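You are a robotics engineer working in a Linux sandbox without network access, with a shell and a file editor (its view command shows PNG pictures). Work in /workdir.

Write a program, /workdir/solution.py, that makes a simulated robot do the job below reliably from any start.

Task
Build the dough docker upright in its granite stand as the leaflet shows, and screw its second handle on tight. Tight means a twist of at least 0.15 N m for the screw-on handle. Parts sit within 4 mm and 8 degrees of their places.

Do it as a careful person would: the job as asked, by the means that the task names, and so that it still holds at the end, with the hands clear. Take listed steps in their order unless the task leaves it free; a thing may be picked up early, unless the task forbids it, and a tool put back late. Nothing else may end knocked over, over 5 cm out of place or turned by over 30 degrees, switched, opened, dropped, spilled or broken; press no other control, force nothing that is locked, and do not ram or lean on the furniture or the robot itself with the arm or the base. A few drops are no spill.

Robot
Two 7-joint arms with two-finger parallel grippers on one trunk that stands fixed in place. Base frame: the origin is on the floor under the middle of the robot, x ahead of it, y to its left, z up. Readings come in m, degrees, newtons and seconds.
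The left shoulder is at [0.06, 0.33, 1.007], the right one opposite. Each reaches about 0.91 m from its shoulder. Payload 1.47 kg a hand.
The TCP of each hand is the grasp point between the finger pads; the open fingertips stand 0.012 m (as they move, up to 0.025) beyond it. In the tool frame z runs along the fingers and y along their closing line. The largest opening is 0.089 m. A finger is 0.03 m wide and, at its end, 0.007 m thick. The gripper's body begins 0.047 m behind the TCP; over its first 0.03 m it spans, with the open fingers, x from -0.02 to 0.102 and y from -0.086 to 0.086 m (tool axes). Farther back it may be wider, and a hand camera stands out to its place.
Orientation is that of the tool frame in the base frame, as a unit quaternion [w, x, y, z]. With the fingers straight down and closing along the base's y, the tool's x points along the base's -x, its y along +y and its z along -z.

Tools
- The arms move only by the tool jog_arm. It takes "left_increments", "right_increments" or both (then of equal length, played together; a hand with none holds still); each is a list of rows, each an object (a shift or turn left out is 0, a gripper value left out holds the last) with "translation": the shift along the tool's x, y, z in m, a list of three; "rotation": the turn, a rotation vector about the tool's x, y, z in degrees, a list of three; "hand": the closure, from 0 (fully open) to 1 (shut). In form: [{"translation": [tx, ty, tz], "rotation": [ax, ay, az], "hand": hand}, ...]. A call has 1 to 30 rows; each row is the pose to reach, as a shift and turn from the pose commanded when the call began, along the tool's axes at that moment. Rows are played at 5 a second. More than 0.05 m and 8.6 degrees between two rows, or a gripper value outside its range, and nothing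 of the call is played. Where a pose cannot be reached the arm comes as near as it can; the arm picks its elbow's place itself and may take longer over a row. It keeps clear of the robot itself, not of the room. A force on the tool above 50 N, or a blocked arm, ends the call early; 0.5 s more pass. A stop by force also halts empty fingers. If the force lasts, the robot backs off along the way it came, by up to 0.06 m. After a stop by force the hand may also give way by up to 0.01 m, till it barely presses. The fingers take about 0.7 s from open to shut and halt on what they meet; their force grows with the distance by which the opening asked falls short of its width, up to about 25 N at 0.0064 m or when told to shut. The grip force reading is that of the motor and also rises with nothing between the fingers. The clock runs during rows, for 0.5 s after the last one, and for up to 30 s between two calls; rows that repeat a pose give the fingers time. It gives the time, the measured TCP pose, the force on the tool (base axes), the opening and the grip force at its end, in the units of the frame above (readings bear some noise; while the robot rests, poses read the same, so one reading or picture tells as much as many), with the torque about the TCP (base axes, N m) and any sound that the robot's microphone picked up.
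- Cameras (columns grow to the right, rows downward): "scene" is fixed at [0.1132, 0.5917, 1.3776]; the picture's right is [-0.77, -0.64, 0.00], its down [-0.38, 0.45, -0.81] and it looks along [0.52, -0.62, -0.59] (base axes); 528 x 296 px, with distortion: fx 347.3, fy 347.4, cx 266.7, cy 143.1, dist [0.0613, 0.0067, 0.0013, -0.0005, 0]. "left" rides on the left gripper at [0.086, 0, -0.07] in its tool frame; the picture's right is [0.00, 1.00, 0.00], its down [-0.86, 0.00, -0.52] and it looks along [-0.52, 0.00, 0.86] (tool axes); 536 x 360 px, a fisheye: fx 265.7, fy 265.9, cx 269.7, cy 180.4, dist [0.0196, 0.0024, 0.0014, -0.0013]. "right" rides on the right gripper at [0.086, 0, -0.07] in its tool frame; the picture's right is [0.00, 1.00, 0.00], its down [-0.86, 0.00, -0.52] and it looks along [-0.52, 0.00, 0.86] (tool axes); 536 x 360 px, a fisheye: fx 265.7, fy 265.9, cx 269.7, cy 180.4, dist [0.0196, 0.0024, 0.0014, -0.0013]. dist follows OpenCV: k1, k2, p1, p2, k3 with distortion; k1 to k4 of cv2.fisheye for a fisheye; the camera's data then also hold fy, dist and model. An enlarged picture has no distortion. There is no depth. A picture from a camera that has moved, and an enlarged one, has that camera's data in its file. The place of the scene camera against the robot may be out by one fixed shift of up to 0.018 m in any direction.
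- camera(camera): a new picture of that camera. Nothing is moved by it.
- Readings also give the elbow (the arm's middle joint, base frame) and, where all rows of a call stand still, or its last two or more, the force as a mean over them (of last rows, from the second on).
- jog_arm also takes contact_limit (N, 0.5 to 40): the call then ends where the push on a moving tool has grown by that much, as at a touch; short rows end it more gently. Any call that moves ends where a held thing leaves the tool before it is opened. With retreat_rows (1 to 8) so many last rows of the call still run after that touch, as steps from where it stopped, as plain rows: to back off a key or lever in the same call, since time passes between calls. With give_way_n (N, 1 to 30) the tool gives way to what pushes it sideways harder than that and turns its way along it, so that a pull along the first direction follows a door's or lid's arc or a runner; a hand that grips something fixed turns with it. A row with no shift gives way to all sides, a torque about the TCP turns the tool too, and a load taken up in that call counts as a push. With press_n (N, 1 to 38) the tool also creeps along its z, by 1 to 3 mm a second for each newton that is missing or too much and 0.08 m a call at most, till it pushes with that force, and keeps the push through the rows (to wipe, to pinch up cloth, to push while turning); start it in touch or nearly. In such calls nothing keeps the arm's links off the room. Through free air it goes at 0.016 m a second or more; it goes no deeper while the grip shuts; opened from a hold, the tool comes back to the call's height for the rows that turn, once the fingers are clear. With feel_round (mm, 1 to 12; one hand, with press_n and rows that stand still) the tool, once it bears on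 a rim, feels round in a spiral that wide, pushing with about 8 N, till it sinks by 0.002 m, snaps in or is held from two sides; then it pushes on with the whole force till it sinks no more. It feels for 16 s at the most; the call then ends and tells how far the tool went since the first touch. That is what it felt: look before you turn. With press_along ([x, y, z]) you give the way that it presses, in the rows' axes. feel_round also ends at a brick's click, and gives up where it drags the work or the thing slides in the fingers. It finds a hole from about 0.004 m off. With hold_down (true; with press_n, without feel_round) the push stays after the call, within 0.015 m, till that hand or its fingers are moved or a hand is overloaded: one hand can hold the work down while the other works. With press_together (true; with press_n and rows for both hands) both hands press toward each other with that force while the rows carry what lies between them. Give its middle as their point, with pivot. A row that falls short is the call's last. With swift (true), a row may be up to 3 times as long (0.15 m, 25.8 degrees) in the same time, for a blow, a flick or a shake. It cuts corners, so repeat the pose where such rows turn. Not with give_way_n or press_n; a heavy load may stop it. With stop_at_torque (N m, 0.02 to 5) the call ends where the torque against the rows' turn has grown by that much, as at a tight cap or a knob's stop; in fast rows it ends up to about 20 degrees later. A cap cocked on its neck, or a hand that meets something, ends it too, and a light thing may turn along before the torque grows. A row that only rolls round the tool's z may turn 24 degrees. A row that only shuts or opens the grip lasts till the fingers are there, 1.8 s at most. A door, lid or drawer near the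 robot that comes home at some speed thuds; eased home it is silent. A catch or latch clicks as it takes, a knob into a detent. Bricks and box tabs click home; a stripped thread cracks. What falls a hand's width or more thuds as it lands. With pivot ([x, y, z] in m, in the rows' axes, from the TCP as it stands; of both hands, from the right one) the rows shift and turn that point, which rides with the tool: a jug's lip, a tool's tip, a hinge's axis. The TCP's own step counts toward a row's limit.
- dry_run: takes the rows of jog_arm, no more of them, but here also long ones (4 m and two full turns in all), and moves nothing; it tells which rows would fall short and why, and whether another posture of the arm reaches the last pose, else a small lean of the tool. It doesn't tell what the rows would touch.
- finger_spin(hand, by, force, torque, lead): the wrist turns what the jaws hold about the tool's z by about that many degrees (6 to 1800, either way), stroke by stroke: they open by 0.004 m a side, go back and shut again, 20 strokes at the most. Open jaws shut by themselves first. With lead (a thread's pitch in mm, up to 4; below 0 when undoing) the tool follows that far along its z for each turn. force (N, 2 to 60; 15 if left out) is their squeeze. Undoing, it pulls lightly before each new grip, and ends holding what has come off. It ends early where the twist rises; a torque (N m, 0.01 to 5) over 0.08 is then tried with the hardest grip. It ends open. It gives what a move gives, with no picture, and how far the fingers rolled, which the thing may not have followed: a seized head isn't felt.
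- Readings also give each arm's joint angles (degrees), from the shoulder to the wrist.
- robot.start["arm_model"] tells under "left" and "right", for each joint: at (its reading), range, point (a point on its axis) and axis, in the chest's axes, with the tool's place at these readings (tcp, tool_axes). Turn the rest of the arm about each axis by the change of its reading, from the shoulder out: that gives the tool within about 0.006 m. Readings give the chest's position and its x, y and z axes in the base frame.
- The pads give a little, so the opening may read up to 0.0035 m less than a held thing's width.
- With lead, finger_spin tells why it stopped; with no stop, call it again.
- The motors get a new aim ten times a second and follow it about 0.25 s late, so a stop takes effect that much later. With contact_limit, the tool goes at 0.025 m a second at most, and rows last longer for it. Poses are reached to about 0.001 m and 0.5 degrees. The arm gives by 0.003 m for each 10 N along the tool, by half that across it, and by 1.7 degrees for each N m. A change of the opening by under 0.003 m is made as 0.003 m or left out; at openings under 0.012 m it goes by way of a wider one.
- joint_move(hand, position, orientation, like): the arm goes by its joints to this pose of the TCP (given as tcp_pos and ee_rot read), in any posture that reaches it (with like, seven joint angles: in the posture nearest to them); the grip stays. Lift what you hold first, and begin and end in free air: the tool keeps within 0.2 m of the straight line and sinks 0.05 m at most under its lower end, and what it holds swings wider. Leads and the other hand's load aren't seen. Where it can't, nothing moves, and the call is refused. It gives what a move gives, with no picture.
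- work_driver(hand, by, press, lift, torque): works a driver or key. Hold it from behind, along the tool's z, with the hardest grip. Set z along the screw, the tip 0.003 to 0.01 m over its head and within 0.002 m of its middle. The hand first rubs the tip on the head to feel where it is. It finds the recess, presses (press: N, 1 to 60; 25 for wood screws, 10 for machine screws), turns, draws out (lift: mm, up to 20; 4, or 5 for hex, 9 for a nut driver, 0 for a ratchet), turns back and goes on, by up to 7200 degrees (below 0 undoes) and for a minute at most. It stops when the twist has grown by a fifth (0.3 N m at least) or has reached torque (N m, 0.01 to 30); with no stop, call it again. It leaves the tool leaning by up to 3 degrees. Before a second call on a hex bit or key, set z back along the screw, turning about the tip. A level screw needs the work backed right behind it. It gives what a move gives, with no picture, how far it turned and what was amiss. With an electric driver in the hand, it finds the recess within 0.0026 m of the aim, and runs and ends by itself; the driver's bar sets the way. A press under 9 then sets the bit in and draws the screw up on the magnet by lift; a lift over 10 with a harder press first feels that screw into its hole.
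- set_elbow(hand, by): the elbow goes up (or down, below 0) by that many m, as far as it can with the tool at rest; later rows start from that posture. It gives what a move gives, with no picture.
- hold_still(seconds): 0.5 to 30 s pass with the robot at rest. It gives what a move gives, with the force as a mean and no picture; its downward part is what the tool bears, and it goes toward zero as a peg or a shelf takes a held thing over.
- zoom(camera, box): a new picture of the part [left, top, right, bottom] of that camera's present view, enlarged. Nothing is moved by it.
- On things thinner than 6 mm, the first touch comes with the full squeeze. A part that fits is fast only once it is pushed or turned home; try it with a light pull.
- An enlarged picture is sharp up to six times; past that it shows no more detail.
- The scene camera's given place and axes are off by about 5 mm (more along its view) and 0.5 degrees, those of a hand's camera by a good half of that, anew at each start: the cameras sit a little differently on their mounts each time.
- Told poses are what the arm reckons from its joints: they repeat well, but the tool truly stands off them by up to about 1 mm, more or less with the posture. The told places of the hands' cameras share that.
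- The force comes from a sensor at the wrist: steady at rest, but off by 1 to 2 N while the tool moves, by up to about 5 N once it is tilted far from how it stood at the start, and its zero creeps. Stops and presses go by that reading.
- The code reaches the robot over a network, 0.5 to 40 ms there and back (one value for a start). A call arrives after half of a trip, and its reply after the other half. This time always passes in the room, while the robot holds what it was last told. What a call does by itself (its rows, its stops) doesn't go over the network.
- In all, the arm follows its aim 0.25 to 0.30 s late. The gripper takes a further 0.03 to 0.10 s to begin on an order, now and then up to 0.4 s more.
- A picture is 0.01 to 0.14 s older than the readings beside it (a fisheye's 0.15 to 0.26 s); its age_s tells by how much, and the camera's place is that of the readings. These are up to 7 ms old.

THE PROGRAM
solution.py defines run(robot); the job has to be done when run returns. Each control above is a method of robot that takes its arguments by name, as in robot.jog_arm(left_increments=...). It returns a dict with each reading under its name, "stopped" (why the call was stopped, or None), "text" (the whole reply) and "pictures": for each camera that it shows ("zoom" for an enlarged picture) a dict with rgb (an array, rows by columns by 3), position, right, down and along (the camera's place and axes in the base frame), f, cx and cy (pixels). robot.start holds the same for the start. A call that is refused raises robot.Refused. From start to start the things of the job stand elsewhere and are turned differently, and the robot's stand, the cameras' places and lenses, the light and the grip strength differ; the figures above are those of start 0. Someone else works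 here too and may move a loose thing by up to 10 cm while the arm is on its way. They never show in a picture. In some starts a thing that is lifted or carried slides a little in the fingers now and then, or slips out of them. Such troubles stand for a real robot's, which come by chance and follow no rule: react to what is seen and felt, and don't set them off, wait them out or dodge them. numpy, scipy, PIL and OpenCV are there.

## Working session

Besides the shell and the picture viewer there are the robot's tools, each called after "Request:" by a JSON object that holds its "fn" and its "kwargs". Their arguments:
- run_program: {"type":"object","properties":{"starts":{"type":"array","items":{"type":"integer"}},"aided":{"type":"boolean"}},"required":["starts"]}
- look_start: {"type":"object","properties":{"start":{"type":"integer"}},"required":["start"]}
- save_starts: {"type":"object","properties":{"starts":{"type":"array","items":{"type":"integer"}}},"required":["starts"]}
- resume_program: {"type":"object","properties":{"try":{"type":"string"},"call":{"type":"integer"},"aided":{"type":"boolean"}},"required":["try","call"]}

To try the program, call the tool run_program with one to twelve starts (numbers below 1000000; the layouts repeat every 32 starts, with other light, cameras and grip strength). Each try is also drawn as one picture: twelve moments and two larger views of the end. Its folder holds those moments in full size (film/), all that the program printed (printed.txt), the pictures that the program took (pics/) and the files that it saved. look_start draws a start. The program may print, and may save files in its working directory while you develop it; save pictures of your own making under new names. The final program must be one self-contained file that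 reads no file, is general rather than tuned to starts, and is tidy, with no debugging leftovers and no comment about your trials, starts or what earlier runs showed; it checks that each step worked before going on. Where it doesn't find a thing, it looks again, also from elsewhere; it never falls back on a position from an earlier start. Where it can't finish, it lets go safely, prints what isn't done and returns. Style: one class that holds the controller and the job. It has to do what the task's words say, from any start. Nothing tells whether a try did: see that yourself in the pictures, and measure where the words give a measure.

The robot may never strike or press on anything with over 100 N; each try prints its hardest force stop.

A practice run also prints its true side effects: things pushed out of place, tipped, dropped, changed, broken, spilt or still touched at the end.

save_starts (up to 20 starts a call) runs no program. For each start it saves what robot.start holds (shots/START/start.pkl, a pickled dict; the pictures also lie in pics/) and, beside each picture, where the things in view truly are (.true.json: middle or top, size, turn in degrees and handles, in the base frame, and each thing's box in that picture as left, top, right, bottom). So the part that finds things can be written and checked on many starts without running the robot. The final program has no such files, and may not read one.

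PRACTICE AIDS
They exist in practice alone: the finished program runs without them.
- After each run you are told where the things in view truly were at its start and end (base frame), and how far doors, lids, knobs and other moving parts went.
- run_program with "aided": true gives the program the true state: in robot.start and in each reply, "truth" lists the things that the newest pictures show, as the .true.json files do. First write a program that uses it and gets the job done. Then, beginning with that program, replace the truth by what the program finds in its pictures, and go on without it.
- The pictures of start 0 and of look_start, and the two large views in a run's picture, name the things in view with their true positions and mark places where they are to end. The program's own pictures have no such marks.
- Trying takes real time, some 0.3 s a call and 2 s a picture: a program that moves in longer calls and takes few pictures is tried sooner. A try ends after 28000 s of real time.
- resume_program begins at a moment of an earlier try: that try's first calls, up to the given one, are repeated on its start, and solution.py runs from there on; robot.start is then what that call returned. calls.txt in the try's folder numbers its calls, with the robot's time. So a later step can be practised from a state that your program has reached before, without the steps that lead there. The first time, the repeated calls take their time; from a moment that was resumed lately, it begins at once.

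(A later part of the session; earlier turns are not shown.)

Request:
{"fn": "run_program", "kwargs": {"starts": [129,130,131,132,134,137,138,145,146,153,156,158]}}

```text
start 129: the program ran to its end; ended at 1003 s after 539 calls; force stops 0; side effects: none; picture: runs/035_start129/film.png
truly, at the start (base frame, m): granite stand middle [0.642, 0.01, 0.761], turned 27.0 degrees; docker axle middle [0.725, -0.256, 0.853], turned 148.0 degrees; spiked wheel middle [0.455, 0.217, 0.752], turned 129.0 degrees; red spacer middle [0.605, -0.303, 0.752], turned -101.0 degrees; spiked wheel middle [0.49, 0.315, 0.752], turned -90.0 degrees; red spacer middle [0.449, -0.309, 0.752], turned 28.0 degrees; spiked wheel middle [0.424, 0.406, 0.751], turned -20.0 degrees; red spacer middle [0.506, -0.4, 0.752], turned -63.0 degrees; spiked wheel middle [0.55, 0.207, 0.752], turned -57.0 degrees; red spacer middle [0.591, -0.451, 0.75], turned 97.0 degrees; spiked wheel middle [0.566, 0.309, 0.752], turned 167.0 degrees; red spacer middle [0.634, -0.205, 0.752], turned -120.0 degrees; spiked wheel middle [0.524, 0.434, 0.752], turned 49.0 degrees; red spacer middle [0.595, -0.4, 0.752], turned 44.0 degrees; spiked wheel middle [0.67, 0.377, 0.752], turned -32.0 degrees; steel collar middle [0.433, -0.395, 0.752], turned -134.0 degrees
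truly, at the end (base frame, m): granite stand middle [0.642, 0.01, 0.761], turned 27.0 degrees; docker axle middle [0.642, 0.01, 0.853], turned -156.0 degrees; spiked wheel middle [0.642, 0.01, 0.899], turned -159.0 degrees; red spacer middle [0.641, 0.009, 0.907], turned -156.0 degrees; spiked wheel middle [0.642, 0.01, 0.863], turned 173.0 degrees; red spacer middle [0.642, 0.01, 0.854], turned 51.0 degrees; spiked wheel middle [0.642, 0.01, 0.934], turned -69.0 degrees; red spacer middle [0.641, 0.009, 0.925], turned -121.0 degrees; spiked wheel middle [0.642, 0.009, 0.827], turned 21.0 degrees; red spacer middle [0.642, 0.009, 0.89], turned 159.0 degrees; spiked wheel middle [0.642, 0.009, 0.881], turned -129.0 degrees; red spacer middle [0.642, 0.009, 0.836], turned -176.0 degrees; spiked wheel middle [0.642, 0.009, 0.916], turned -69.0 degrees; red spacer middle [0.642, 0.01, 0.872], turned 146.0 degrees; spiked wheel middle [0.642, 0.01, 0.845], turned -128.0 degrees; steel collar middle [0.642, 0.01, 0.943], turned 174.0 degrees

start 130: the program ran to its end; ended at 1107 s after 589 calls; force stops 0; side effects: none; picture: runs/035_start130/film.png
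truly, at the start (base frame, m): granite stand middle [0.596, -0.088, 0.761], turned 72.0 degrees; docker axle middle [0.776, -0.398, 0.845], turned -115.0 degrees; spiked wheel middle [0.44, 0.187, 0.752], turned -57.0 degrees; red spacer middle [0.544, -0.368, 0.752], turned -178.0 degrees; spiked wheel middle [0.444, 0.294, 0.752], turned -30.0 degrees; red spacer middle [0.637, -0.352, 0.752], turned -36.0 degrees; spiked wheel middle [0.451, 0.394, 0.752], turned 138.0 degrees; red spacer middle [0.423, -0.466, 0.75], turned -82.0 degrees; spiked wheel middle [0.545, 0.185, 0.752], turned -179.0 degrees; red spacer middle [0.471, -0.383, 0.752], turned 171.0 degrees; spiked wheel middle [0.546, 0.267, 0.752], turned 21.0 degrees; red spacer middle [0.552, -0.247, 0.752], turned -51.0 degrees; spiked wheel middle [0.556, 0.401, 0.752], turned 11.0 degrees; red spacer middle [0.522, -0.466, 0.752], turned 45.0 degrees; spiked wheel middle [0.719, 0.222, 0.752], turned -130.0 degrees; steel collar middle [0.47, -0.239, 0.752], turned 4.0 degrees
truly, at the end (base frame, m): granite stand middle [0.596, -0.088, 0.761], turned 72.0 degrees; docker axle middle [0.596, -0.088, 0.853], turned -111.0 degrees; spiked wheel middle [0.596, -0.088, 0.881], turned 9.0 degrees; spiked wheel middle [0.595, -0.088, 0.899], turned -52.0 degrees; spiked wheel middle [0.596, -0.088, 0.916], turned 9.0 degrees; red spacer middle [0.596, -0.088, 0.925], turned -130.0 degrees; spiked wheel middle [0.596, -0.088, 0.863], turned -110.0 degrees; spiked wheel middle [0.595, -0.088, 0.827], turned 68.0 degrees; spiked wheel middle [0.596, -0.088, 0.934], turned -111.0 degrees; spiked wheel middle [0.596, -0.088, 0.845], turned 161.0 degrees; steel collar middle [0.596, -0.087, 0.943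], turned 107.0 degrees; screw-on handle middle [0.596, -0.088, 0.985], turned 175.0 degrees; parts board middle [0.59, -0.365, 0.759], turned -90.0 degrees; parts board middle [0.572, 0.268, 0.744], turned -92.0 degrees
red spacer: it left the fingers
red spacer: it isn't where it was seen

start 131: the program ran to its end; ended at 1049 s after 547 calls; force stops 0; side effects: none; picture: runs/035_start131/film.png
truly, at the start (base frame, m): granite stand middle [0.705, -0.113, 0.761], turned -120.0 degrees; docker axle middle [0.893, -0.352, 0.845], turned 176.0 degrees; spiked wheel middle [0.525, 0.153, 0.751], turned -76.0 degrees; red spacer middle [0.552, -0.465, 0.752], turned 117.0 degrees; spiked wheel middle [0.621, 0.307, 0.752], turned -131.0 degrees; red spacer middle [0.538, -0.403, 0.752], turned 33.0 degrees; spiked wheel middle [0.525, 0.333, 0.751], turned -50.0 degrees; red spacer middle [0.678, -0.541, 0.752], turned -117.0 degrees; spiked wheel middle [0.702, 0.097, 0.752], turned -79.0 degrees; red spacer middle [0.689, -0.279, 0.75], turned -70.0 degrees; spiked wheel middle [0.733, 0.198, 0.752], turned 13.0 degrees; red spacer middle [0.641, -0.371, 0.752], turned 83.0 degrees; spiked wheel middle [0.747, 0.312, 0.752], turned 3.0 degrees; red spacer middle [0.634, -0.468, 0.752], turned -169.0 degrees; spiked wheel middle [0.828, 0.17, 0.752], turned -165.0 degrees; steel collar middle [0.545, -0.55, 0.751], turned -173.0 degrees
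truly, at the end (base frame, m): granite stand middle [0.705, -0.113, 0.761], turned -120.0 degrees; docker axle middle [0.705, -0.113, 0.853], turned -123.0 degrees; spiked wheel middle [0.705, -0.113, 0.899], turned 149.0 degrees; red spacer middle [0.704, -0.113, 0.925], turned 67.0 degrees; spiked wheel middle [0.704, -0.113, 0.827], turned -90.0 degrees; red spacer middle [0.705, -0.113, 0.872], turned 140.0 degrees; spiked wheel middle [0.704, -0.113, 0.916], turned 1.0 degrees; red spacer middle [0.704, -0.113, 0.907], turned -139.0 degrees; spiked wheel middle [0.704, -0.113, 0.845], turned -90.0 degrees; red spacer middle [0.704, -0.114, 0.836], turned -108.0 degrees; spiked wheel middle [0.705, -0.114, 0.863], turned -59.0 degrees; red spacer middle [0.705, -0.114, 0.854], turned 171.0 degrees; spiked wheel middle [0.705, -0.113, 0.881], turned 36.0 degrees; red spacer middle [0.704, -0.113, 0.89], turned 155.0 degrees; spiked wheel middle [0.704, -0.113, 0.934], turned 150.0 degrees; steel collar middle [0.705, -0.113, 0.943], turned -112.0 degrees

start 132: the program ran to its end; ended at 1299 s after 678 calls; force stops 0; side effects: none; picture: runs/035_start132/film.png
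truly, at the start (base frame, m): granite stand middle [0.562, 0.048, 0.761], turned 54.0 degrees; docker axle middle [0.771, -0.251, 0.845], turned -42.0 degrees; spiked wheel middle [0.557, 0.397, 0.752], turned -4.0 degrees; red spacer middle [0.453, -0.178, 0.752], turned -11.0 degrees; spiked wheel middle [0.477, 0.353, 0.752], turned -2.0 degrees; red spacer middle [0.437, -0.265, 0.752], turned 135.0 degrees; spiked wheel middle [0.452, 0.489, 0.752], turned 87.0 degrees; red spacer middle [0.614, -0.394, 0.752], turned 174.0 degrees; spiked wheel middle [0.565, 0.272, 0.752], turned -5.0 degrees; red spacer middle [0.492, -0.401, 0.75], turned 82.0 degrees; spiked wheel middle [0.64, 0.361, 0.752], turned 117.0 degrees; red spacer middle [0.637, -0.23, 0.752], turned 3.0 degrees; spiked wheel middle [0.527, 0.47, 0.752], turned -173.0 degrees; red spacer middle [0.488, -0.295, 0.752], turned 82.0 degrees; spiked wheel middle [0.697, 0.227, 0.75], turned 45.0 degrees; steel collar middle [0.599, -0.345, 0.752], turned 10.0 degrees
truly, at the end (base frame, m): granite stand middle [0.562, 0.048, 0.761], turned 54.0 degrees; docker axle middle [0.562, 0.048, 0.853], turned -39.0 degrees; spiked wheel middle [0.563, 0.048, 0.863], turned 51.0 degrees; red spacer middle [0.562, 0.048, 0.872], turned -150.0 degrees; spiked wheel middle [0.562, 0.048, 0.899], turned 82.0 degrees; spiked wheel middle [0.562, 0.048, 0.881], turned -41.0 degrees; spiked wheel middle [0.563, 0.048, 0.845], turned -104.0 degrees; red spacer middle [0.562, 0.048, 0.925], turned -123.0 degrees; spiked wheel middle [0.563, 0.048, 0.827], turned 20.0 degrees; red spacer middle [0.563, 0.048, 0.907], turned -39.0 degrees; spiked wheel middle [0.562, 0.048, 0.934], turned -128.0 degrees;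 red spacer middle [0.562, 0.048, 0.89], turned -162.0 degrees; spiked wheel middle [0.562, 0.048, 0.916], turned 82.0 degrees; steel collar middle [0.562, 0.048, 0.943], turned 116.0 degrees; screw-on handle middle [0.562, 0.048, 0.985], turned -54.0 degrees; parts board middle [0.59, 0.365, 0.744], turned -90.0 degrees
axle: it left the fingers
red spacer: it left the fingers
spiked wheel: it left the fingers
screw-on handle: it left the fingers

start 134: the program ran to its end; ended at 1089 s after 577 calls; force stops 0; side effects: none; picture: runs/035_start134/film.png
truly, at the start (base frame, m): granite stand middle [0.587, 0.05, 0.761], turned 127.0 degrees; docker axle middle [0.656, -0.522, 0.821], turned -85.0 degrees; spiked wheel middle [0.387, 0.189, 0.752], turned 176.0 degrees; red spacer middle [0.476, -0.243, 0.752], turned 4.0 degrees; spiked wheel middle [0.423, 0.276, 0.752], turned 31.0 degrees; red spacer middle [0.55, -0.291, 0.752], turned -137.0 degrees; spiked wheel middle [0.418, 0.433, 0.752], turned -58.0 degrees; red spacer middle [0.523, -0.182, 0.75], turned 58.0 degrees; spiked wheel middle [0.527, 0.21, 0.752], turned -137.0 degrees; red spacer middle [0.573, -0.438, 0.752], turned -36.0 degrees; spiked wheel middle [0.54, 0.315, 0.752], turned -90.0 degrees; red spacer middle [0.601, -0.297, 0.752], turned 173.0 degrees; spiked wheel middle [0.561, 0.385, 0.752], turned 2.0 degrees; red spacer middle [0.508, -0.355, 0.752], turned -50.0 degrees; spiked wheel middle [0.656, 0.325, 0.752], turned 180.0 degrees; steel collar middle [0.371, -0.319, 0.75], turned -141.0 degrees
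truly, at the end (base frame, m): granite stand middle [0.587, 0.05, 0.761], turned 127.0 degrees; docker axle middle [0.587, 0.05, 0.853], turned 33.0 degrees; spiked wheel middle [0.587, 0.05, 0.934], turned 61.0 degrees; red spacer middle [0.587, 0.049, 0.854], turned 111.0 degrees; spiked wheel middle [0.587, 0.05, 0.899], turned 2.0 degrees; red spacer middle [0.587, 0.049, 0.907], turned -25.0 degrees; spiked wheel middle [0.587, 0.049, 0.916], turned -29.0 degrees; spiked wheel middle [0.587, 0.05, 0.881], turned -88.0 degrees; red spacer middle [0.587, 0.05, 0.925], turned 86.0 degrees; spiked wheel middle [0.587, 0.05, 0.827], turned 147.0 degrees; red spacer middle [0.588, 0.049, 0.872], turned -93.0 degrees; spiked wheel middle [0.587, 0.05, 0.845], turned 35.0 degrees; red spacer middle [0.587, 0.05, 0.89], turned 63.0 degrees; spiked wheel middle [0.587, 0.05, 0.863], turned -156.0 degrees; steel collar middle [0.587, 0.05, 0.943], turned -49.0 degrees; screw-on handle middle [0.587, 0.05, 0.985], turned -118.0 degrees
red spacer: the fingers didn't close on it

start 137: the program ran to its end; ended at 1177 s after 602 calls; force stops 0; side effects: none; picture: runs/035_start137/film.png
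truly, at the start (base frame, m): granite stand middle [0.689, 0.095, 0.761], turned 144.0 degrees; docker axle middle [0.801, -0.009, 0.758], turned -85.0 degrees; spiked wheel middle [0.596, 0.249, 0.752], turned -180.0 degrees; red spacer middle [0.584, -0.215, 0.752], turned 56.0 degrees; spiked wheel middle [0.528, 0.354, 0.752], turned 92.0 degrees; red spacer middle [0.736, -0.313, 0.752], turned -27.0 degrees; spiked wheel middle [0.55, 0.462, 0.752], turned 129.0 degrees; red spacer middle [0.586, -0.292, 0.752], turned 160.0 degrees; spiked wheel middle [0.708, 0.274, 0.752], turned -97.0 degrees; red spacer middle [0.523, -0.207, 0.75], turned 57.0 degrees; spiked wheel middle [0.673, 0.351, 0.752], turned -93.0 degrees; red spacer middle [0.649, -0.323, 0.752], turned -113.0 degrees; spiked wheel middle [0.706, 0.47, 0.752], turned 177.0 degrees; red spacer middle [0.727, -0.255, 0.752], turned 43.0 degrees; spiked wheel middle [0.786, 0.444, 0.752], turned -141.0 degrees; steel collar middle [0.688, -0.4, 0.751], turned -100.0 degrees
truly, at the end (base frame, m): granite stand middle [0.689, 0.095, 0.761], turned 144.0 degrees; docker axle middle [0.689, 0.095, 0.853], turned -129.0 degrees; spiked wheel middle [0.689, 0.095, 0.863], turned 78.0 degrees; red spacer middle [0.689, 0.096, 0.872], turned 78.0 degrees; spiked wheel middle [0.688, 0.095, 0.899], turned 141.0 degrees; red spacer middle [0.688, 0.095, 0.89], turned 18.0 degrees; spiked wheel middle [0.688, 0.095, 0.916], turned 172.0 degrees; red spacer middle [0.689, 0.094, 0.854], turned -103.0 degrees; spiked wheel middle [0.688, 0.095, 0.827], turned -70.0 degrees; red spacer middle [0.688, 0.095, 0.836], turned -175.0 degrees; spiked wheel middle [0.688, 0.095, 0.845], turned 165.0 degrees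; red spacer middle [0.689, 0.095, 0.907], turned -21.0 degrees; spiked wheel middle [0.689, 0.095, 0.934], turned 82.0 degrees; red spacer middle [0.689, 0.095, 0.925], turned 26.0 degrees; spiked wheel middle [0.688, 0.095, 0.881], turned 171.0 degrees; steel collar middle [0.688, 0.095, 0.943], turned -13.0 degrees
axle: it has gone from its place
screw-on handle: no hand could take it where it lay

start 138: the program ran to its end; ended at 956 s after 525 calls; force stops 0; side effects: none; picture: runs/035_start138/film.png
truly, at the start (base frame, m): granite stand middle [0.607, -0.047, 0.761], turned 30.0 degrees; docker axle middle [0.687, -0.521, 0.82], turned 90.0 degrees; spiked wheel middle [0.485, 0.244, 0.752], turned -91.0 degrees; red spacer middle [0.587, -0.453, 0.75], turned 160.0 degrees; spiked wheel middle [0.432, 0.332, 0.752], turned 60.0 degrees; red spacer middle [0.552, -0.182, 0.751], turned 132.0 degrees; spiked wheel middle [0.556, 0.417, 0.752], turned 125.0 degrees; red spacer middle [0.437, -0.399, 0.752], turned 119.0 degrees; spiked wheel middle [0.609, 0.24, 0.752], turned -149.0 degrees; red spacer middle [0.509, -0.403, 0.752], turned -173.0 degrees; spiked wheel middle [0.6, 0.327, 0.752], turned -110.0 degrees; red spacer middle [0.636, -0.245, 0.752], turned -12.0 degrees; spiked wheel middle [0.651, 0.417, 0.752], turned -82.0 degrees; red spacer middle [0.624, -0.349, 0.752], turned -132.0 degrees; spiked wheel middle [0.698, 0.329, 0.752], turned 64.0 degrees; steel collar middle [0.433, -0.335, 0.752], turned -169.0 degrees
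truly, at the end (base frame, m): granite stand middle [0.607, -0.047, 0.761], turned 30.0 degrees; docker axle middle [0.607, -0.047, 0.853], turned 116.0 degrees; spiked wheel middle [0.606, -0.047, 0.881], turned 144.0 degrees; red spacer middle [0.607, -0.048, 0.925], turned -134.0 degrees; spiked wheel middle [0.606, -0.048, 0.934], turned -2.0 degrees; red spacer middle [0.607, -0.048, 0.854], turned 42.0 degrees; spiked wheel middle [0.607, -0.048, 0.916], turned 147.0 degrees; red spacer middle [0.607, -0.048, 0.872], turned 69.0 degrees; spiked wheel middle [0.607, -0.047, 0.827], turned -124.0 degrees; red spacer middle [0.607, -0.048, 0.907], turned 137.0 degrees; spiked wheel middle [0.607, -0.047, 0.863], turned 116.0 degrees; red spacer middle [0.607, -0.048, 0.89], turned -63.0 degrees; spiked wheel middle [0.607, -0.048, 0.899], turned 148.0 degrees; red spacer middle [0.607, -0.047, 0.836], turned -13.0 degrees; spiked wheel middle [0.607, -0.048, 0.845], turned -30.0 degrees; steel collar middle [0.607, -0.048, 0.943], turned 136.0 degrees

start 145: the program ran to its end; ended at 1005 s after 547 calls; force stops 0; side effects: none; picture: runs/035_start145/film.png
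truly, at the start (base frame, m): granite stand middle [0.682, -0.096, 0.761], turned 18.0 degrees; docker axle middle [0.805, -0.494, 0.853], turned -90.0 degrees; spiked wheel middle [0.557, 0.191, 0.752], turned -93.0 degrees; red spacer middle [0.566, -0.272, 0.752], turned 97.0 degrees; spiked wheel middle [0.59, 0.265, 0.752], turned -90.0 degrees; red spacer middle [0.592, -0.363, 0.752], turned 132.0 degrees; spiked wheel middle [0.52, 0.337, 0.75], turned 83.0 degrees; red spacer middle [0.596, -0.461, 0.752], turned 110.0 degrees; spiked wheel middle [0.725, 0.142, 0.752], turned 175.0 degrees; red spacer middle [0.681, -0.255, 0.752], turned -121.0 degrees; spiked wheel middle [0.69, 0.265, 0.752], turned -90.0 degrees; red spacer middle [0.72, -0.418, 0.752], turned -77.0 degrees; spiked wheel middle [0.689, 0.397, 0.752], turned 108.0 degrees; red spacer middle [0.658, -0.493, 0.752], turned 109.0 degrees; spiked wheel middle [0.792, 0.242, 0.752], turned 60.0 degrees; steel collar middle [0.684, -0.336, 0.752], turned 120.0 degrees
truly, at the end (base frame, m): granite stand middle [0.682, -0.096, 0.761], turned 18.0 degrees; docker axle middle [0.682, -0.096, 0.853], turned -75.0 degrees; spiked wheel middle [0.683, -0.096, 0.845], turned -105.0 degrees; red spacer middle [0.682, -0.096, 0.925], turned -169.0 degrees; spiked wheel middle [0.683, -0.096, 0.827], turned 167.0 degrees; red spacer middle [0.682, -0.096, 0.907], turned 69.0 degrees; spiked wheel middle [0.683, -0.097, 0.916], turned 106.0 degrees; red spacer middle [0.682, -0.097, 0.854], turned -148.0 degrees; spiked wheel middle [0.683, -0.096, 0.881], turned 107.0 degrees; red spacer middle [0.683, -0.097, 0.872], turned -61.0 degrees; spiked wheel middle [0.683, -0.097, 0.863], turned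 -73.0 degrees; red spacer middle [0.683, -0.096, 0.836], turned -14.0 degrees; spiked wheel middle [0.682, -0.097, 0.934], turned -15.0 degrees; red spacer middle [0.682, -0.097, 0.89], turned 83.0 degrees; spiked wheel middle [0.682, -0.097, 0.899], turned -14.0 degrees; steel collar middle [0.683, -0.097, 0.943], turned -167.0 degrees

start 146: the program ran to its end; ended at 1039 s after 571 calls; force stops 0; side effects: none; picture: runs/035_start146/film.png
truly, at the start (base frame, m): granite stand middle [0.604, -0.013, 0.761], turned 53.0 degrees; docker axle middle [0.927, -0.413, 0.758], turned -2.0 degrees; spiked wheel middle [0.485, 0.208, 0.752], turned -16.0 degrees; red spacer middle [0.667, -0.186, 0.752], turned 144.0 degrees; spiked wheel middle [0.47, 0.322, 0.75], turned -29.0 degrees; red spacer middle [0.585, -0.263, 0.752], turned -33.0 degrees; spiked wheel middle [0.492, 0.413, 0.752], turned 52.0 degrees; red spacer middle [0.606, -0.381, 0.752], turned -58.0 degrees; spiked wheel middle [0.601, 0.217, 0.752], turned 167.0 degrees; red spacer middle [0.486, -0.358, 0.752], turned -5.0 degrees; spiked wheel middle [0.64, 0.315, 0.752], turned -90.0 degrees; red spacer middle [0.667, -0.241, 0.752], turned 21.0 degrees; spiked wheel middle [0.613, 0.413, 0.752], turned 87.0 degrees; red spacer middle [0.564, -0.181, 0.751], turned -164.0 degrees; spiked wheel middle [0.728, 0.277, 0.752], turned 92.0 degrees; steel collar middle [0.477, -0.216, 0.752], turned -17.0 degrees
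truly, at the end (base frame, m): granite stand middle [0.604, -0.013, 0.761], turned 53.0 degrees; docker axle middle [0.604, -0.013, 0.853], turned 50.0 degrees; spiked wheel middle [0.603, -0.013, 0.899], turned -102.0 degrees; red spacer middle [0.604, -0.013, 0.836], turned 104.0 degrees; spiked wheel middle [0.604, -0.013, 0.934], turned -10.0 degrees; red spacer middle [0.604, -0.014, 0.925], turned -90.0 degrees; spiked wheel middle [0.603, -0.013, 0.916], turned -70.0 degrees; red spacer middle [0.604, -0.013, 0.872], turned -91.0 degrees; spiked wheel middle [0.603, -0.013, 0.863], turned 79.0 degrees; red spacer middle [0.603, -0.013, 0.89], turned 125.0 degrees; spiked wheel middle [0.604, -0.013, 0.827], turned -40.0 degrees; red spacer middle [0.604, -0.013, 0.907], turned -6.0 degrees; spiked wheel middle [0.604, -0.013, 0.881], turned -10.0 degrees; red spacer middle [0.604, -0.013, 0.854], turned 168.0 degrees; spiked wheel middle [0.604, -0.013, 0.845], turned 109.0 degrees; steel collar middle [0.603, -0.013, 0.943], turned 114.0 degrees

start 153: the program ran to its end; ended at 965 s after 547 calls; force stops 0; side effects: none; picture: runs/035_start153/film.png
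truly, at the start (base frame, m): granite stand middle [0.647, -0.064, 0.761], turned -145.0 degrees; docker axle middle [0.783, -0.621, 0.82], turned -92.0 degrees; spiked wheel middle [0.49, 0.081, 0.751], turned -38.0 degrees; red spacer middle [0.515, -0.287, 0.752], turned 48.0 degrees; spiked wheel middle [0.492, 0.167, 0.752], turned 86.0 degrees; red spacer middle [0.506, -0.416, 0.752], turned -75.0 degrees; spiked wheel middle [0.488, 0.335, 0.752], turned -47.0 degrees; red spacer middle [0.56, -0.445, 0.752], turned 1.0 degrees; spiked wheel middle [0.62, 0.134, 0.752], turned 34.0 degrees; red spacer middle [0.613, -0.553, 0.75], turned -22.0 degrees; spiked wheel middle [0.622, 0.237, 0.752], turned -23.0 degrees; red spacer middle [0.676, -0.394, 0.752], turned -59.0 degrees; spiked wheel middle [0.633, 0.336, 0.752], turned 94.0 degrees; red spacer middle [0.702, -0.553, 0.75], turned -175.0 degrees; spiked wheel middle [0.72, 0.251, 0.752], turned -78.0 degrees; steel collar middle [0.7, -0.315, 0.752], turned -68.0 degrees
truly, at the end (base frame, m): granite stand middle [0.647, -0.064, 0.761], turned -145.0 degrees; docker axle middle [0.647, -0.064, 0.853], turned -58.0 degrees; spiked wheel middle [0.647, -0.064, 0.934], turned 0.0 degrees; red spacer middle [0.647, -0.064, 0.836], turned 148.0 degrees; spiked wheel middle [0.648, -0.064, 0.881], turned 152.0 degrees; red spacer middle [0.647, -0.064, 0.854], turned 34.0 degrees; spiked wheel middle [0.647, -0.063, 0.916], turned -179.0 degrees; red spacer middle [0.647, -0.064, 0.872], turned -46.0 degrees; spiked wheel middle [0.647, -0.064, 0.863], turned -56.0 degrees; red spacer middle [0.648, -0.063, 0.925], turned 26.0 degrees; spiked wheel middle [0.647, -0.064, 0.845], turned -113.0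 degrees; red spacer middle [0.648, -0.064, 0.907], turned 21.0 degrees; spiked wheel middle [0.648, -0.064, 0.899], turned 122.0 degrees; red spacer middle [0.647, -0.064, 0.89], turned -117.0 degrees; spiked wheel middle [0.647, -0.064, 0.827], turned -152.0 degrees; steel collar middle [0.648, -0.064, 0.943], turned -92.0 degrees

start 156: the program ran to its end; ended at 2361 s after 963 calls; force stops 1, the hardest at 50 N; side effects: none; picture: runs/035_start156/film.png
truly, at the start (base frame, m): granite stand middle [0.613, 0.051, 0.761], turned 109.0 degrees; docker axle middle [0.74, -0.049, 0.758], turned 92.0 degrees; spiked wheel middle [0.705, 0.414, 0.752], turned 75.0 degrees; red spacer middle [0.643, -0.179, 0.75], turned -47.0 degrees; spiked wheel middle [0.477, 0.325, 0.752], turned -159.0 degrees; red spacer middle [0.496, -0.413, 0.752], turned 174.0 degrees; spiked wheel middle [0.507, 0.44, 0.752], turned -125.0 degrees; red spacer middle [0.658, -0.344, 0.752], turned -57.0 degrees; spiked wheel middle [0.621, 0.219, 0.752], turned 56.0 degrees; red spacer middle [0.502, -0.316, 0.752], turned 109.0 degrees; spiked wheel middle [0.496, 0.233, 0.752], turned -28.0 degrees; red spacer middle [0.497, -0.186, 0.752], turned -145.0 degrees; spiked wheel middle [0.598, 0.411, 0.752], turned -135.0 degrees; red spacer middle [0.599, -0.338, 0.752], turned 111.0 degrees; spiked wheel middle [0.762, 0.284, 0.752], turned -16.0 degrees; steel collar middle [0.679, -0.452, 0.75], turned 152.0 degrees
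truly, at the end (base frame, m): granite stand middle [0.613, 0.051, 0.761], turned 109.0 degrees; docker axle middle [0.613, 0.05, 0.853], turned 109.0 degrees; spiked wheel middle [0.613, 0.05, 0.881], turned -16.0 degrees; red spacer middle [0.612, 0.05, 0.926], turned -100.0 degrees; spiked wheel middle [0.22, -0.069, 0.05], turned -167.0 degrees; red spacer middle [0.613, 0.05, 0.89], turned -69.0 degrees; spiked wheel middle [0.613, 0.05, 0.917], turned 107.0 degrees; red spacer middle [0.613, 0.05, 0.872], turned -111.0 degrees; spiked wheel middle [0.613, 0.05, 0.827], turned 141.0 degrees; red spacer middle [0.612, 0.05, 0.908], turned -143.0 degrees; spiked wheel middle [0.613, 0.049, 0.845], turned 17.0 degrees; red spacer middle [0.613, 0.049, 0.854], turned -55.0 degrees; spiked wheel middle [0.613, 0.05, 0.863], turned -105.0 degrees; red spacer middle [0.613, 0.049, 0.836], turned -140.0 degrees; spiked wheel middle [0.613, 0.05, 0.899], turned -42.0 degrees; steel collar middle [0.679, -0.452, 0.75], turned 152.0 degrees
spiked wheel: the arm was held up
spiked wheel: it left the fingers
spiked wheel: it is nowhere to be seen
spiked wheel: it is nowhere to be seen
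spiked wheel: it is nowhere to be seen
spiked wheel: it is nowhere to be seen
Not done (gave up on the spiked wheel). Still to go on: spiked wheel, steel collar, screw-on handle.
Not done: the screw-on handle isn't screwed down tight.

start 158: the program ran to its end; ended at 1134 s after 606 calls; force stops 0; side effects: none; picture: runs/035_start158/film.png
truly, at the start (base frame, m): granite stand middle [0.621, -0.092, 0.761], turned -139.0 degrees; docker axle middle [0.943, -0.431, 0.758], turned 93.0 degrees; spiked wheel middle [0.478, 0.138, 0.751], turned 148.0 degrees; red spacer middle [0.618, -0.499, 0.751], turned 20.0 degrees; spiked wheel middle [0.493, 0.26, 0.752], turned -146.0 degrees; red spacer middle [0.584, -0.278, 0.752], turned -137.0 degrees; spiked wheel middle [0.508, 0.357, 0.752], turned -163.0 degrees; red spacer middle [0.682, -0.406, 0.752], turned -108.0 degrees; spiked wheel middle [0.608, 0.161, 0.752], turned -58.0 degrees; red spacer middle [0.477, -0.405, 0.751], turned 25.0 degrees; spiked wheel middle [0.659, 0.259, 0.752], turned -20.0 degrees; red spacer middle [0.524, -0.228, 0.75], turned -124.0 degrees; spiked wheel middle [0.628, 0.368, 0.752], turned -116.0 degrees; red spacer middle [0.54, -0.368, 0.752], turned -60.0 degrees; spiked wheel middle [0.789, 0.305, 0.752], turned -16.0 degrees; steel collar middle [0.653, -0.261, 0.752], turned -167.0 degrees
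truly, at the end (base frame, m): granite stand middle [0.621, -0.092, 0.761], turned -139.0 degrees; docker axle middle [0.622, -0.092, 0.853], turned 38.0 degrees; spiked wheel middle [0.621, -0.092, 0.934], turned -83.0 degrees; red spacer middle [0.622, -0.092, 0.925], turned 92.0 degrees; spiked wheel middle [0.621, -0.092, 0.881], turned -171.0 degrees; red spacer middle [0.622, -0.092, 0.89], turned -41.0 degrees; spiked wheel middle [0.621, -0.092, 0.899], turned -172.0 degrees; spiked wheel middle [0.622, -0.092, 0.863], turned -143.0 degrees; red spacer middle [0.622, -0.092, 0.907], turned -30.0 degrees; spiked wheel middle [0.621, -0.092, 0.827], turned -110.0 degrees; spiked wheel middle [0.622, -0.092, 0.845], turned 132.0 degrees; spiked wheel middle [0.621, -0.092, 0.916], turned -52.0 degrees; steel collar middle [0.622, -0.092, 0.943], turned -85.0 degrees; screw-on handle middle [0.622, -0.092, 0.985], turned 172.0 degrees; parts board middle [0.64, -0.365, 0.759], turned -90.0 degrees; parts board middle [0.64, 0.265, 0.744], turned -90.0 degrees
spiked wheel: it left the fingers
```

```bash
cd /workdir; d=runs/035_start156; wc -l $d/calls.txt; grep -n -i -E "stop" $d/calls.txt | grep -v -i "contact" | tail -20 | cut -c1-300; head -5 $d/calls.txt | cut -c1-300; ls $d/film
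```

```text
963 runs/035_start156/calls.txt
1 0.8 s jog_arm
2 4.5 s joint_move
3 5.3 s jog_arm
4 6.3 s hold_still
5 6.3 s zoom
00_0s.png
01_76s.png
02_135s.png
03_193s.png
04_322s.png
05_500s.png
06_812s.png
07_1071s.png
08_1325s.png
09_1554s.png
10_1927s.png
11_2361s.png
```

View /workdir/runs/035_start156/film.png

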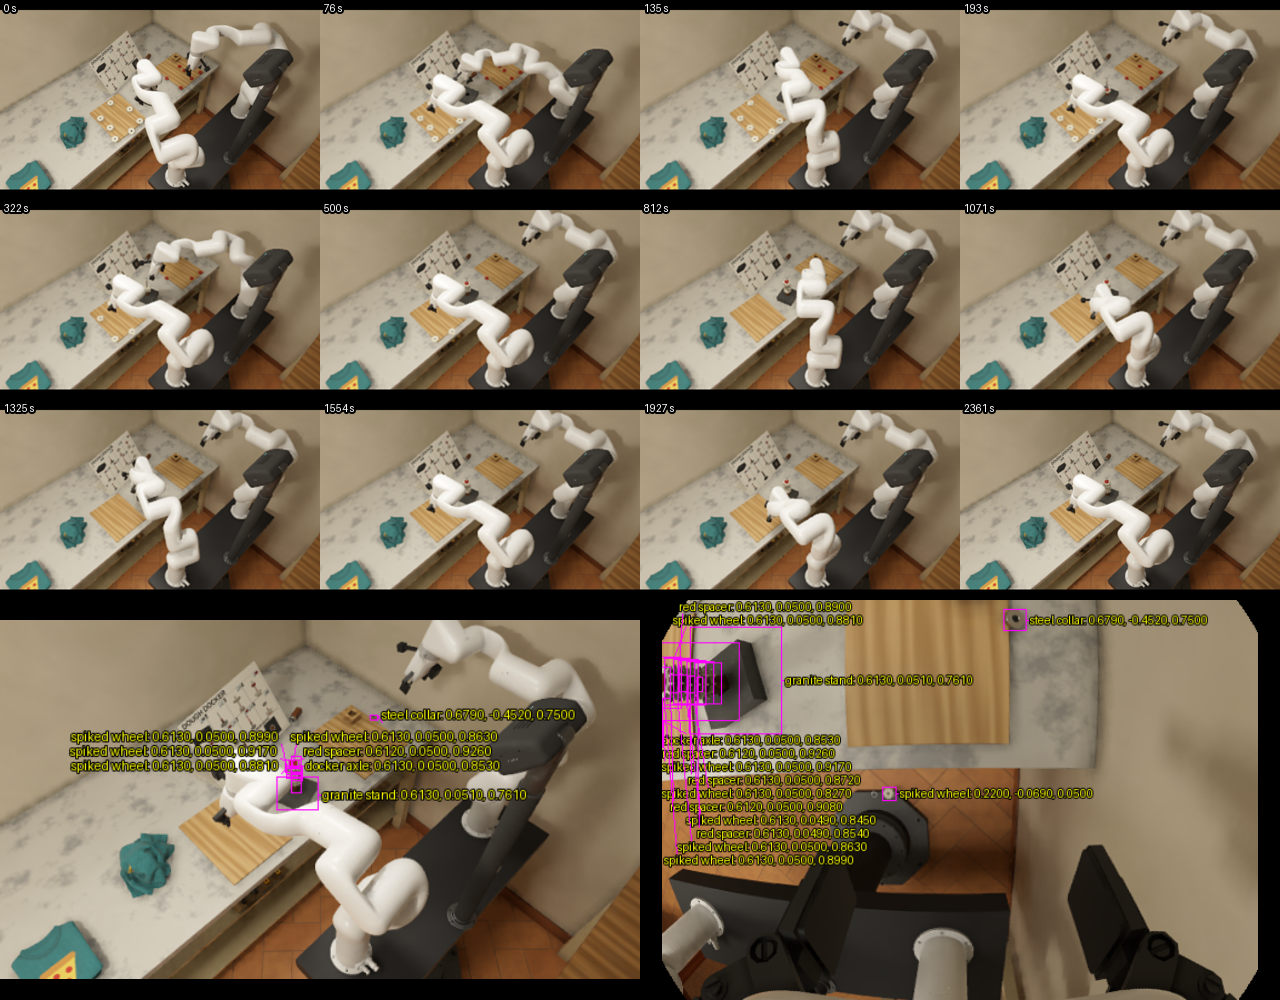

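```bash
cd /workdir; d=runs/035_start156; awk '{printf "%s:%s:%s ", $1,$2,substr($4,1,5)} END{print ""}' $d/calls.txt | tr ' ' '\n' | sed -n 50,420p | tr '\n' ' ' | fold -w 4000; echo; ls $d/pics/*.png | sed 's/.*\///' | sort -n | tr '\n' ' ' | cut -c1-2000; cat $d/pics/$(ls $d/pics | grep zoom.json | sort -n | sed -n 20p)
```

```text
50:101.1:jog_a 51:102.4:jog_a 52:103.4:hold_ 53:103.5:zoom 54:108.4:joint 55:112.8:joint 56:113.8:hold_ 57:113.8:zoom 58:119.9:joint 59:121.0:hold_ 60:121.0:zoom 61:122.3:jog_a 62:123.0:jog_a 63:125.2:jog_a 64:126.1:jog_a 65:127.8:jog_a 66:132.9:joint 67:133.9:hold_ 68:134.0:zoom 69:135.2:jog_a 70:139.5:jog_a 71:140.5:jog_a 72:141.4:jog_a 73:142.4:hold_ 74:142.5:zoom 75:145.3:joint 76:146.8:jog_a 77:151.1:joint 78:152.1:hold_ 79:152.2:zoom 80:156.2:joint 81:157.2:hold_ 82:157.3:zoom 83:158.6:jog_a 84:159.6:jog_a 85:161.7:jog_a 86:162.7:jog_a 87:163.6:jog_a 88:167.9:joint 89:168.9:hold_ 90:168.9:zoom 91:170.2:jog_a 92:174.5:jog_a 93:175.4:jog_a 94:176.6:jog_a 95:177.6:hold_ 96:177.6:zoom 97:181.1:joint 98:182.0:jog_a 99:186.1:joint 100:187.1:hold_ 101:187.2:zoom 102:192.6:joint 103:193.8:jog_a 104:198.2:joint 105:199.2:hold_ 106:199.2:zoom 107:201.4:jog_a 108:202.4:jog_a 109:204.5:jog_a 110:205.7:jog_a 111:206.6:jog_a 112:211.3:joint 113:212.3:joint 114:213.3:hold_ 115:213.3:zoom 116:214.6:jog_a 117:218.9:jog_a 118:219.9:jog_a 119:221.0:jog_a 120:222.1:hold_ 121:222.1:zoom 122:223.5:jog_a 123:228.2:joint 124:229.3:hold_ 125:229.3:zoom 126:237.8:joint 127:238.8:hold_ 128:238.8:zoom 129:240.2:jog_a 130:241.1:jog_a 131:243.3:jog_a 132:244.2:jog_a 133:245.3:jog_a 134:249.8:joint 135:250.8:hold_ 136:250.8:zoom 137:252.0:jog_a 138:256.2:jog_a 139:257.1:jog_a 140:258.2:jog_a 141:259.2:hold_ 142:259.2:zoom 143:263.2:joint 144:267.7:joint 145:268.7:hold_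 146:268.8:zoom 147:273.0:joint 148:274.0:hold_ 149:274.0:zoom 150:275.4:jog_a 151:276.5:jog_a 152:278.6:jog_a 153:279.6:jog_a 154:280.5:jog_a 155:285.7:joint 156:286.8:hold_ 157:286.8:zoom 158:287.9:jog_a 159:292.1:jog_a 160:293.0:jog_a 161:294.2:jog_a 162:295.2:hold_ 163:295.2:zoom 164:298.2:joint 165:299.4:jog_a 166:303.1:joint 167:304.1:hold_ 168:304.1:zoom 169:309.1:joint 170:310.1:hold_ 171:310.1:zoom 172:311.5:jog_a 173:312.4:jog_a 174:314.6:jog_a 175:315.5:jog_a 176:317.2:jog_a 177:322.4:joint 178:323.4:hold_ 179:323.4:zoom 180:324.8:jog_a 181:329.7:jog_a 182:331.0:jog_a 183:332.0:jog_a 184:333.0:hold_ 185:333.0:zoom 186:336.6:joint 187:337.6:jog_a 188:342.4:joint 189:343.4:hold_ 190:343.4:zoom 191:349.3:joint 192:350.3:hold_ 193:350.3:zoom 194:351.6:jog_a 195:352.5:jog_a 196:355.4:jog_a 197:356.6:jog_a 198:357.6:jog_a 199:361.9:joint 200:362.9:hold_ 201:363.0:zoom 202:364.3:jog_a 203:368.7:jog_a 204:369.6:jog_a 205:370.8:jog_a 206:371.8:hold_ 207:371.8:zoom 208:375.1:joint 209:376.2:jog_a 210:380.9:joint 211:381.9:hold_ 212:381.9:zoom 213:390.5:joint 214:391.5:hold_ 215:391.5:zoom 216:393.0:jog_a 217:394.1:jog_a 218:396.2:jog_a 219:397.4:jog_a 220:398.3:jog_a 221:403.9:joint 222:404.9:hold_ 223:404.9:zoom 224:406.2:jog_a 225:410.4:jog_a 226:411.3:jog_a 227:412.4:jog_a 228:413.4:hold_ 229:413.4:zoom 230:417.8:joint 231:418.9:jog_a 232:423.4:joint 233:424.5:hold_ 234:424.5:zoom 235:428.4:joint 236:429.4:hold_ 237:429.4:zoom 238:431.2:jog_a 239:432.7:jog_a 240:435.6:jog_a 241:436.6:jog_a 242:437.6:jog_a 243:441.7:joint 244:443.6:joint 245:444.7:hold_ 246:444.7:zoom 247:446.8:jog_a 248:451.0:jog_a 249:451.9:jog_a 250:453.0:jog_a 251:454.1:hold_ 252:454.1:zoom 253:458.1:joint 254:460.0:jog_a 255:464.6:joint 256:465.6:hold_ 257:465.6:zoom 258:474.8:joint 259:475.8:hold_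 260:475.8:zoom 261:477.3:jog_a 262:478.2:jog_a 263:480.4:jog_a 264:481.3:jog_a 265:482.2:jog_a 266:487.1:joint 267:488.1:hold_ 268:488.1:zoom 269:489.4:jog_a 270:493.4:jog_a 271:494.3:jog_a 272:495.3:jog_a 273:496.3:hold_ 274:496.3:zoom 275:500.3:joint 276:502.0:jog_a 277:506.6:joint 278:507.7:hold_ 279:507.7:zoom 280:512.2:joint 281:513.2:hold_ 282:513.3:zoom 283:514.7:jog_a 284:515.6:jog_a 285:517.8:jog_a 286:518.7:jog_a 287:519.8:jog_a 288:524.7:joint 289:525.7:hold_ 290:525.7:zoom 291:527.1:jog_a 292:530.4:jog_a 293:531.4:jog_a 294:532.5:jog_a 295:533.5:hold_ 296:533.6:zoom 297:537.9:joint 298:539.2:jog_a 299:543.6:joint 300:544.6:hold_ 301:544.7:zoom 302:549.2:joint 303:550.2:hold_ 304:550.3:zoom 305:551.7:jog_a 3
06:552.5:jog_a 307:554.6:jog_a 308:555.7:jog_a 309:556.8:jog_a 310:560.1:joint 311:561.2:hold_ 312:561.2:zoom 313:563.2:jog_a 314:566.1:jog_a 315:567.0:jog_a 316:568.2:jog_a 317:569.2:hold_ 318:569.2:zoom 319:572.4:joint 320:574.1:jog_a 321:578.6:joint 322:579.7:hold_ 323:579.7:zoom 324:584.2:joint 325:585.3:jog_a 326:588.3:joint 327:589.2:jog_a 328:592.4:joint 329:593.4:hold_ 330:593.4:camer 331:595.7:joint 332:596.7:hold_ 333:596.8:camer 334:599.2:joint 335:600.2:hold_ 336:600.2:camer 337:602.9:joint 338:605.1:joint 339:606.1:hold_ 340:606.1:camer 341:608.7:joint 342:609.7:hold_ 343:609.8:camer 344:612.1:joint 345:613.1:hold_ 346:613.2:camer 347:645.6:joint 348:646.7:hold_ 349:646.7:zoom 350:651.8:joint 351:656.0:joint 352:657.0:hold_ 353:657.0:zoom 354:659.2:jog_a 355:660.1:jog_a 356:662.2:jog_a 357:663.4:jog_a 358:664.5:jog_a 359:669.0:joint 360:670.1:jog_a 361:671.2:jog_a 362:674.3:joint 363:675.3:hold_ 364:675.3:camer 365:677.7:joint 366:678.8:hold_ 367:678.8:camer 368:681.8:joint 369:682.8:hold_ 370:682.9:camer 371:685.2:joint 372:687.5:joint 373:688.5:hold_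 374:688.5:camer 375:691.0:joint 376:692.0:hold_ 377:692.0:camer 378:694.4:joint 379:695.5:hold_ 380:695.5:camer 381:726.9:joint 382:731.3:joint 383:732.4:hold_ 384:732.4:zoom 385:736.0:joint 386:739.9:joint 387:740.9:hold_ 388:740.9:camer 389:748.9:joint 390:750.0:joint 391:751.1:hold_ 392:751.1:zoom 393:756.5:joint 394:757.5:hold_ 395:757.5:camer 396:768.4:joint 397:769.5:hold_ 398:769.5:zoom 399:776.0:joint 400:777.0:hold_ 401:777.0:zoom 402:782.6:joint 403:783.6:hold_ 404:783.6:camer 405:792.0:joint 406:793.0:hold_ 407:793.0:zoom 408:796.8:joint 409:802.3:joint 410:803.3:hold_ 411:803.4:zoom 412:807.6:joint 413:812.4:joint 414:813.4:hold_ 415:813.4:camer 416:821.5:joint 417:826.6:joint 418:827.6:hold_ 419:827.7:zoom 420:836.2:joint 
000_left.png 000_right.png 000_scene.png 006_zoom.png 007_zoom.png 013_zoom.png 014_zoom.png 017_right.png 021_right.png 024_right.png 029_left.png 032_left.png 036_left.png 042_zoom.png 046_zoom.png 057_zoom.png 065_zoom.png 070_zoom.png 074_zoom.png 083_zoom.png 091_zoom.png 097_zoom.png 100_zoom.png 110_zoom.png 116_zoom.png 122_zoom.png 128_zoom.png 138_zoom.png 145_zoom.png 149_zoom.png 153_zoom.png 162_zoom.png 168_zoom.png 173_zoom.png 176_zoom.png 185_zoom.png 191_zoom.png 197_zoom.png 200_zoom.png 209_zoom.png 215_zoom.png 221_zoom.png 224_zoom.png 233_zoom.png 239_zoom.png 245_zoom.png 248_zoom.png 257_zoom.png 263_zoom.png 268_zoom.png 272_zoom.png 281_zoom.png 288_zoom.png 293_zoom.png 297_zoom.png 305_zoom.png 311_zoom.png 317_zoom.png 320_zoom.png 328_zoom.png 335_zoom.png 340_zoom.png 343_zoom.png 352_zoom.png 358_zoom.png 363_zoom.png 371_right.png 374_right.png 377_right.png 381_left.png 384_left.png 387_left.png 391_zoom.png 395_zoom.png 406_right.png 409_right.png 413_right.png 417_left.png 420_left.png 423_left.png 428_zoom.png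 432_left.png 436_zoom.png 439_left.png 443_zoom.png 446_zoom.png 449_left.png 452_zoom.png 456_zoom.png 461_left.png 465_zoom.png 468_zoom.png 472_left.png 478_zoom.png 482_left.png 486_zoom.png 491_left.png 496_zoom.png 499_zoom.png 503_right.png 507_zoom.png 511_right.png 515_zoom.png 518_zoom.png 521_right.png 524_zoom.png 527_zoom.png 530_right.png 534_zoom.png 537_right.png 541_left.png 544_zoom.png 547_zoom.png 550_left.png 554_zoom.png 557_zoom.png 560_left.png 563_zoom.png 566_left.png 570_left.png 573_left.png 576_left.png 581_right.png 584_right.png 587_right.png 590_zoom.png 594_left.png 598_left.png 601_zoom.png 604_left.png 607_zoom.png 610_zoom.png 614_right.png 618_left.png 623_zoom.png 627_zoom.png 630_left.png 634_zoom.png 638_left.png 642_zoom.png 646_zoom.png 650_right.png 654_zoom.png 658_zoom.png 662_right.png 665_zoom.png 668_zoom.png 672_right.png 675_right.png 678_zoom.png 681_zoom.png 684_right.png
{"position": [0.66, 0.0829, 1.0664], "right": [0.5584, -0.8296, -0.0022], "down": [-0.7758, -0.5231, 0.3529], "along": [-0.2939, -0.1954, -0.9357], "f": 1163.9, "cx": 271.1, "cy": 424.1, "age_s": 0.234}
```

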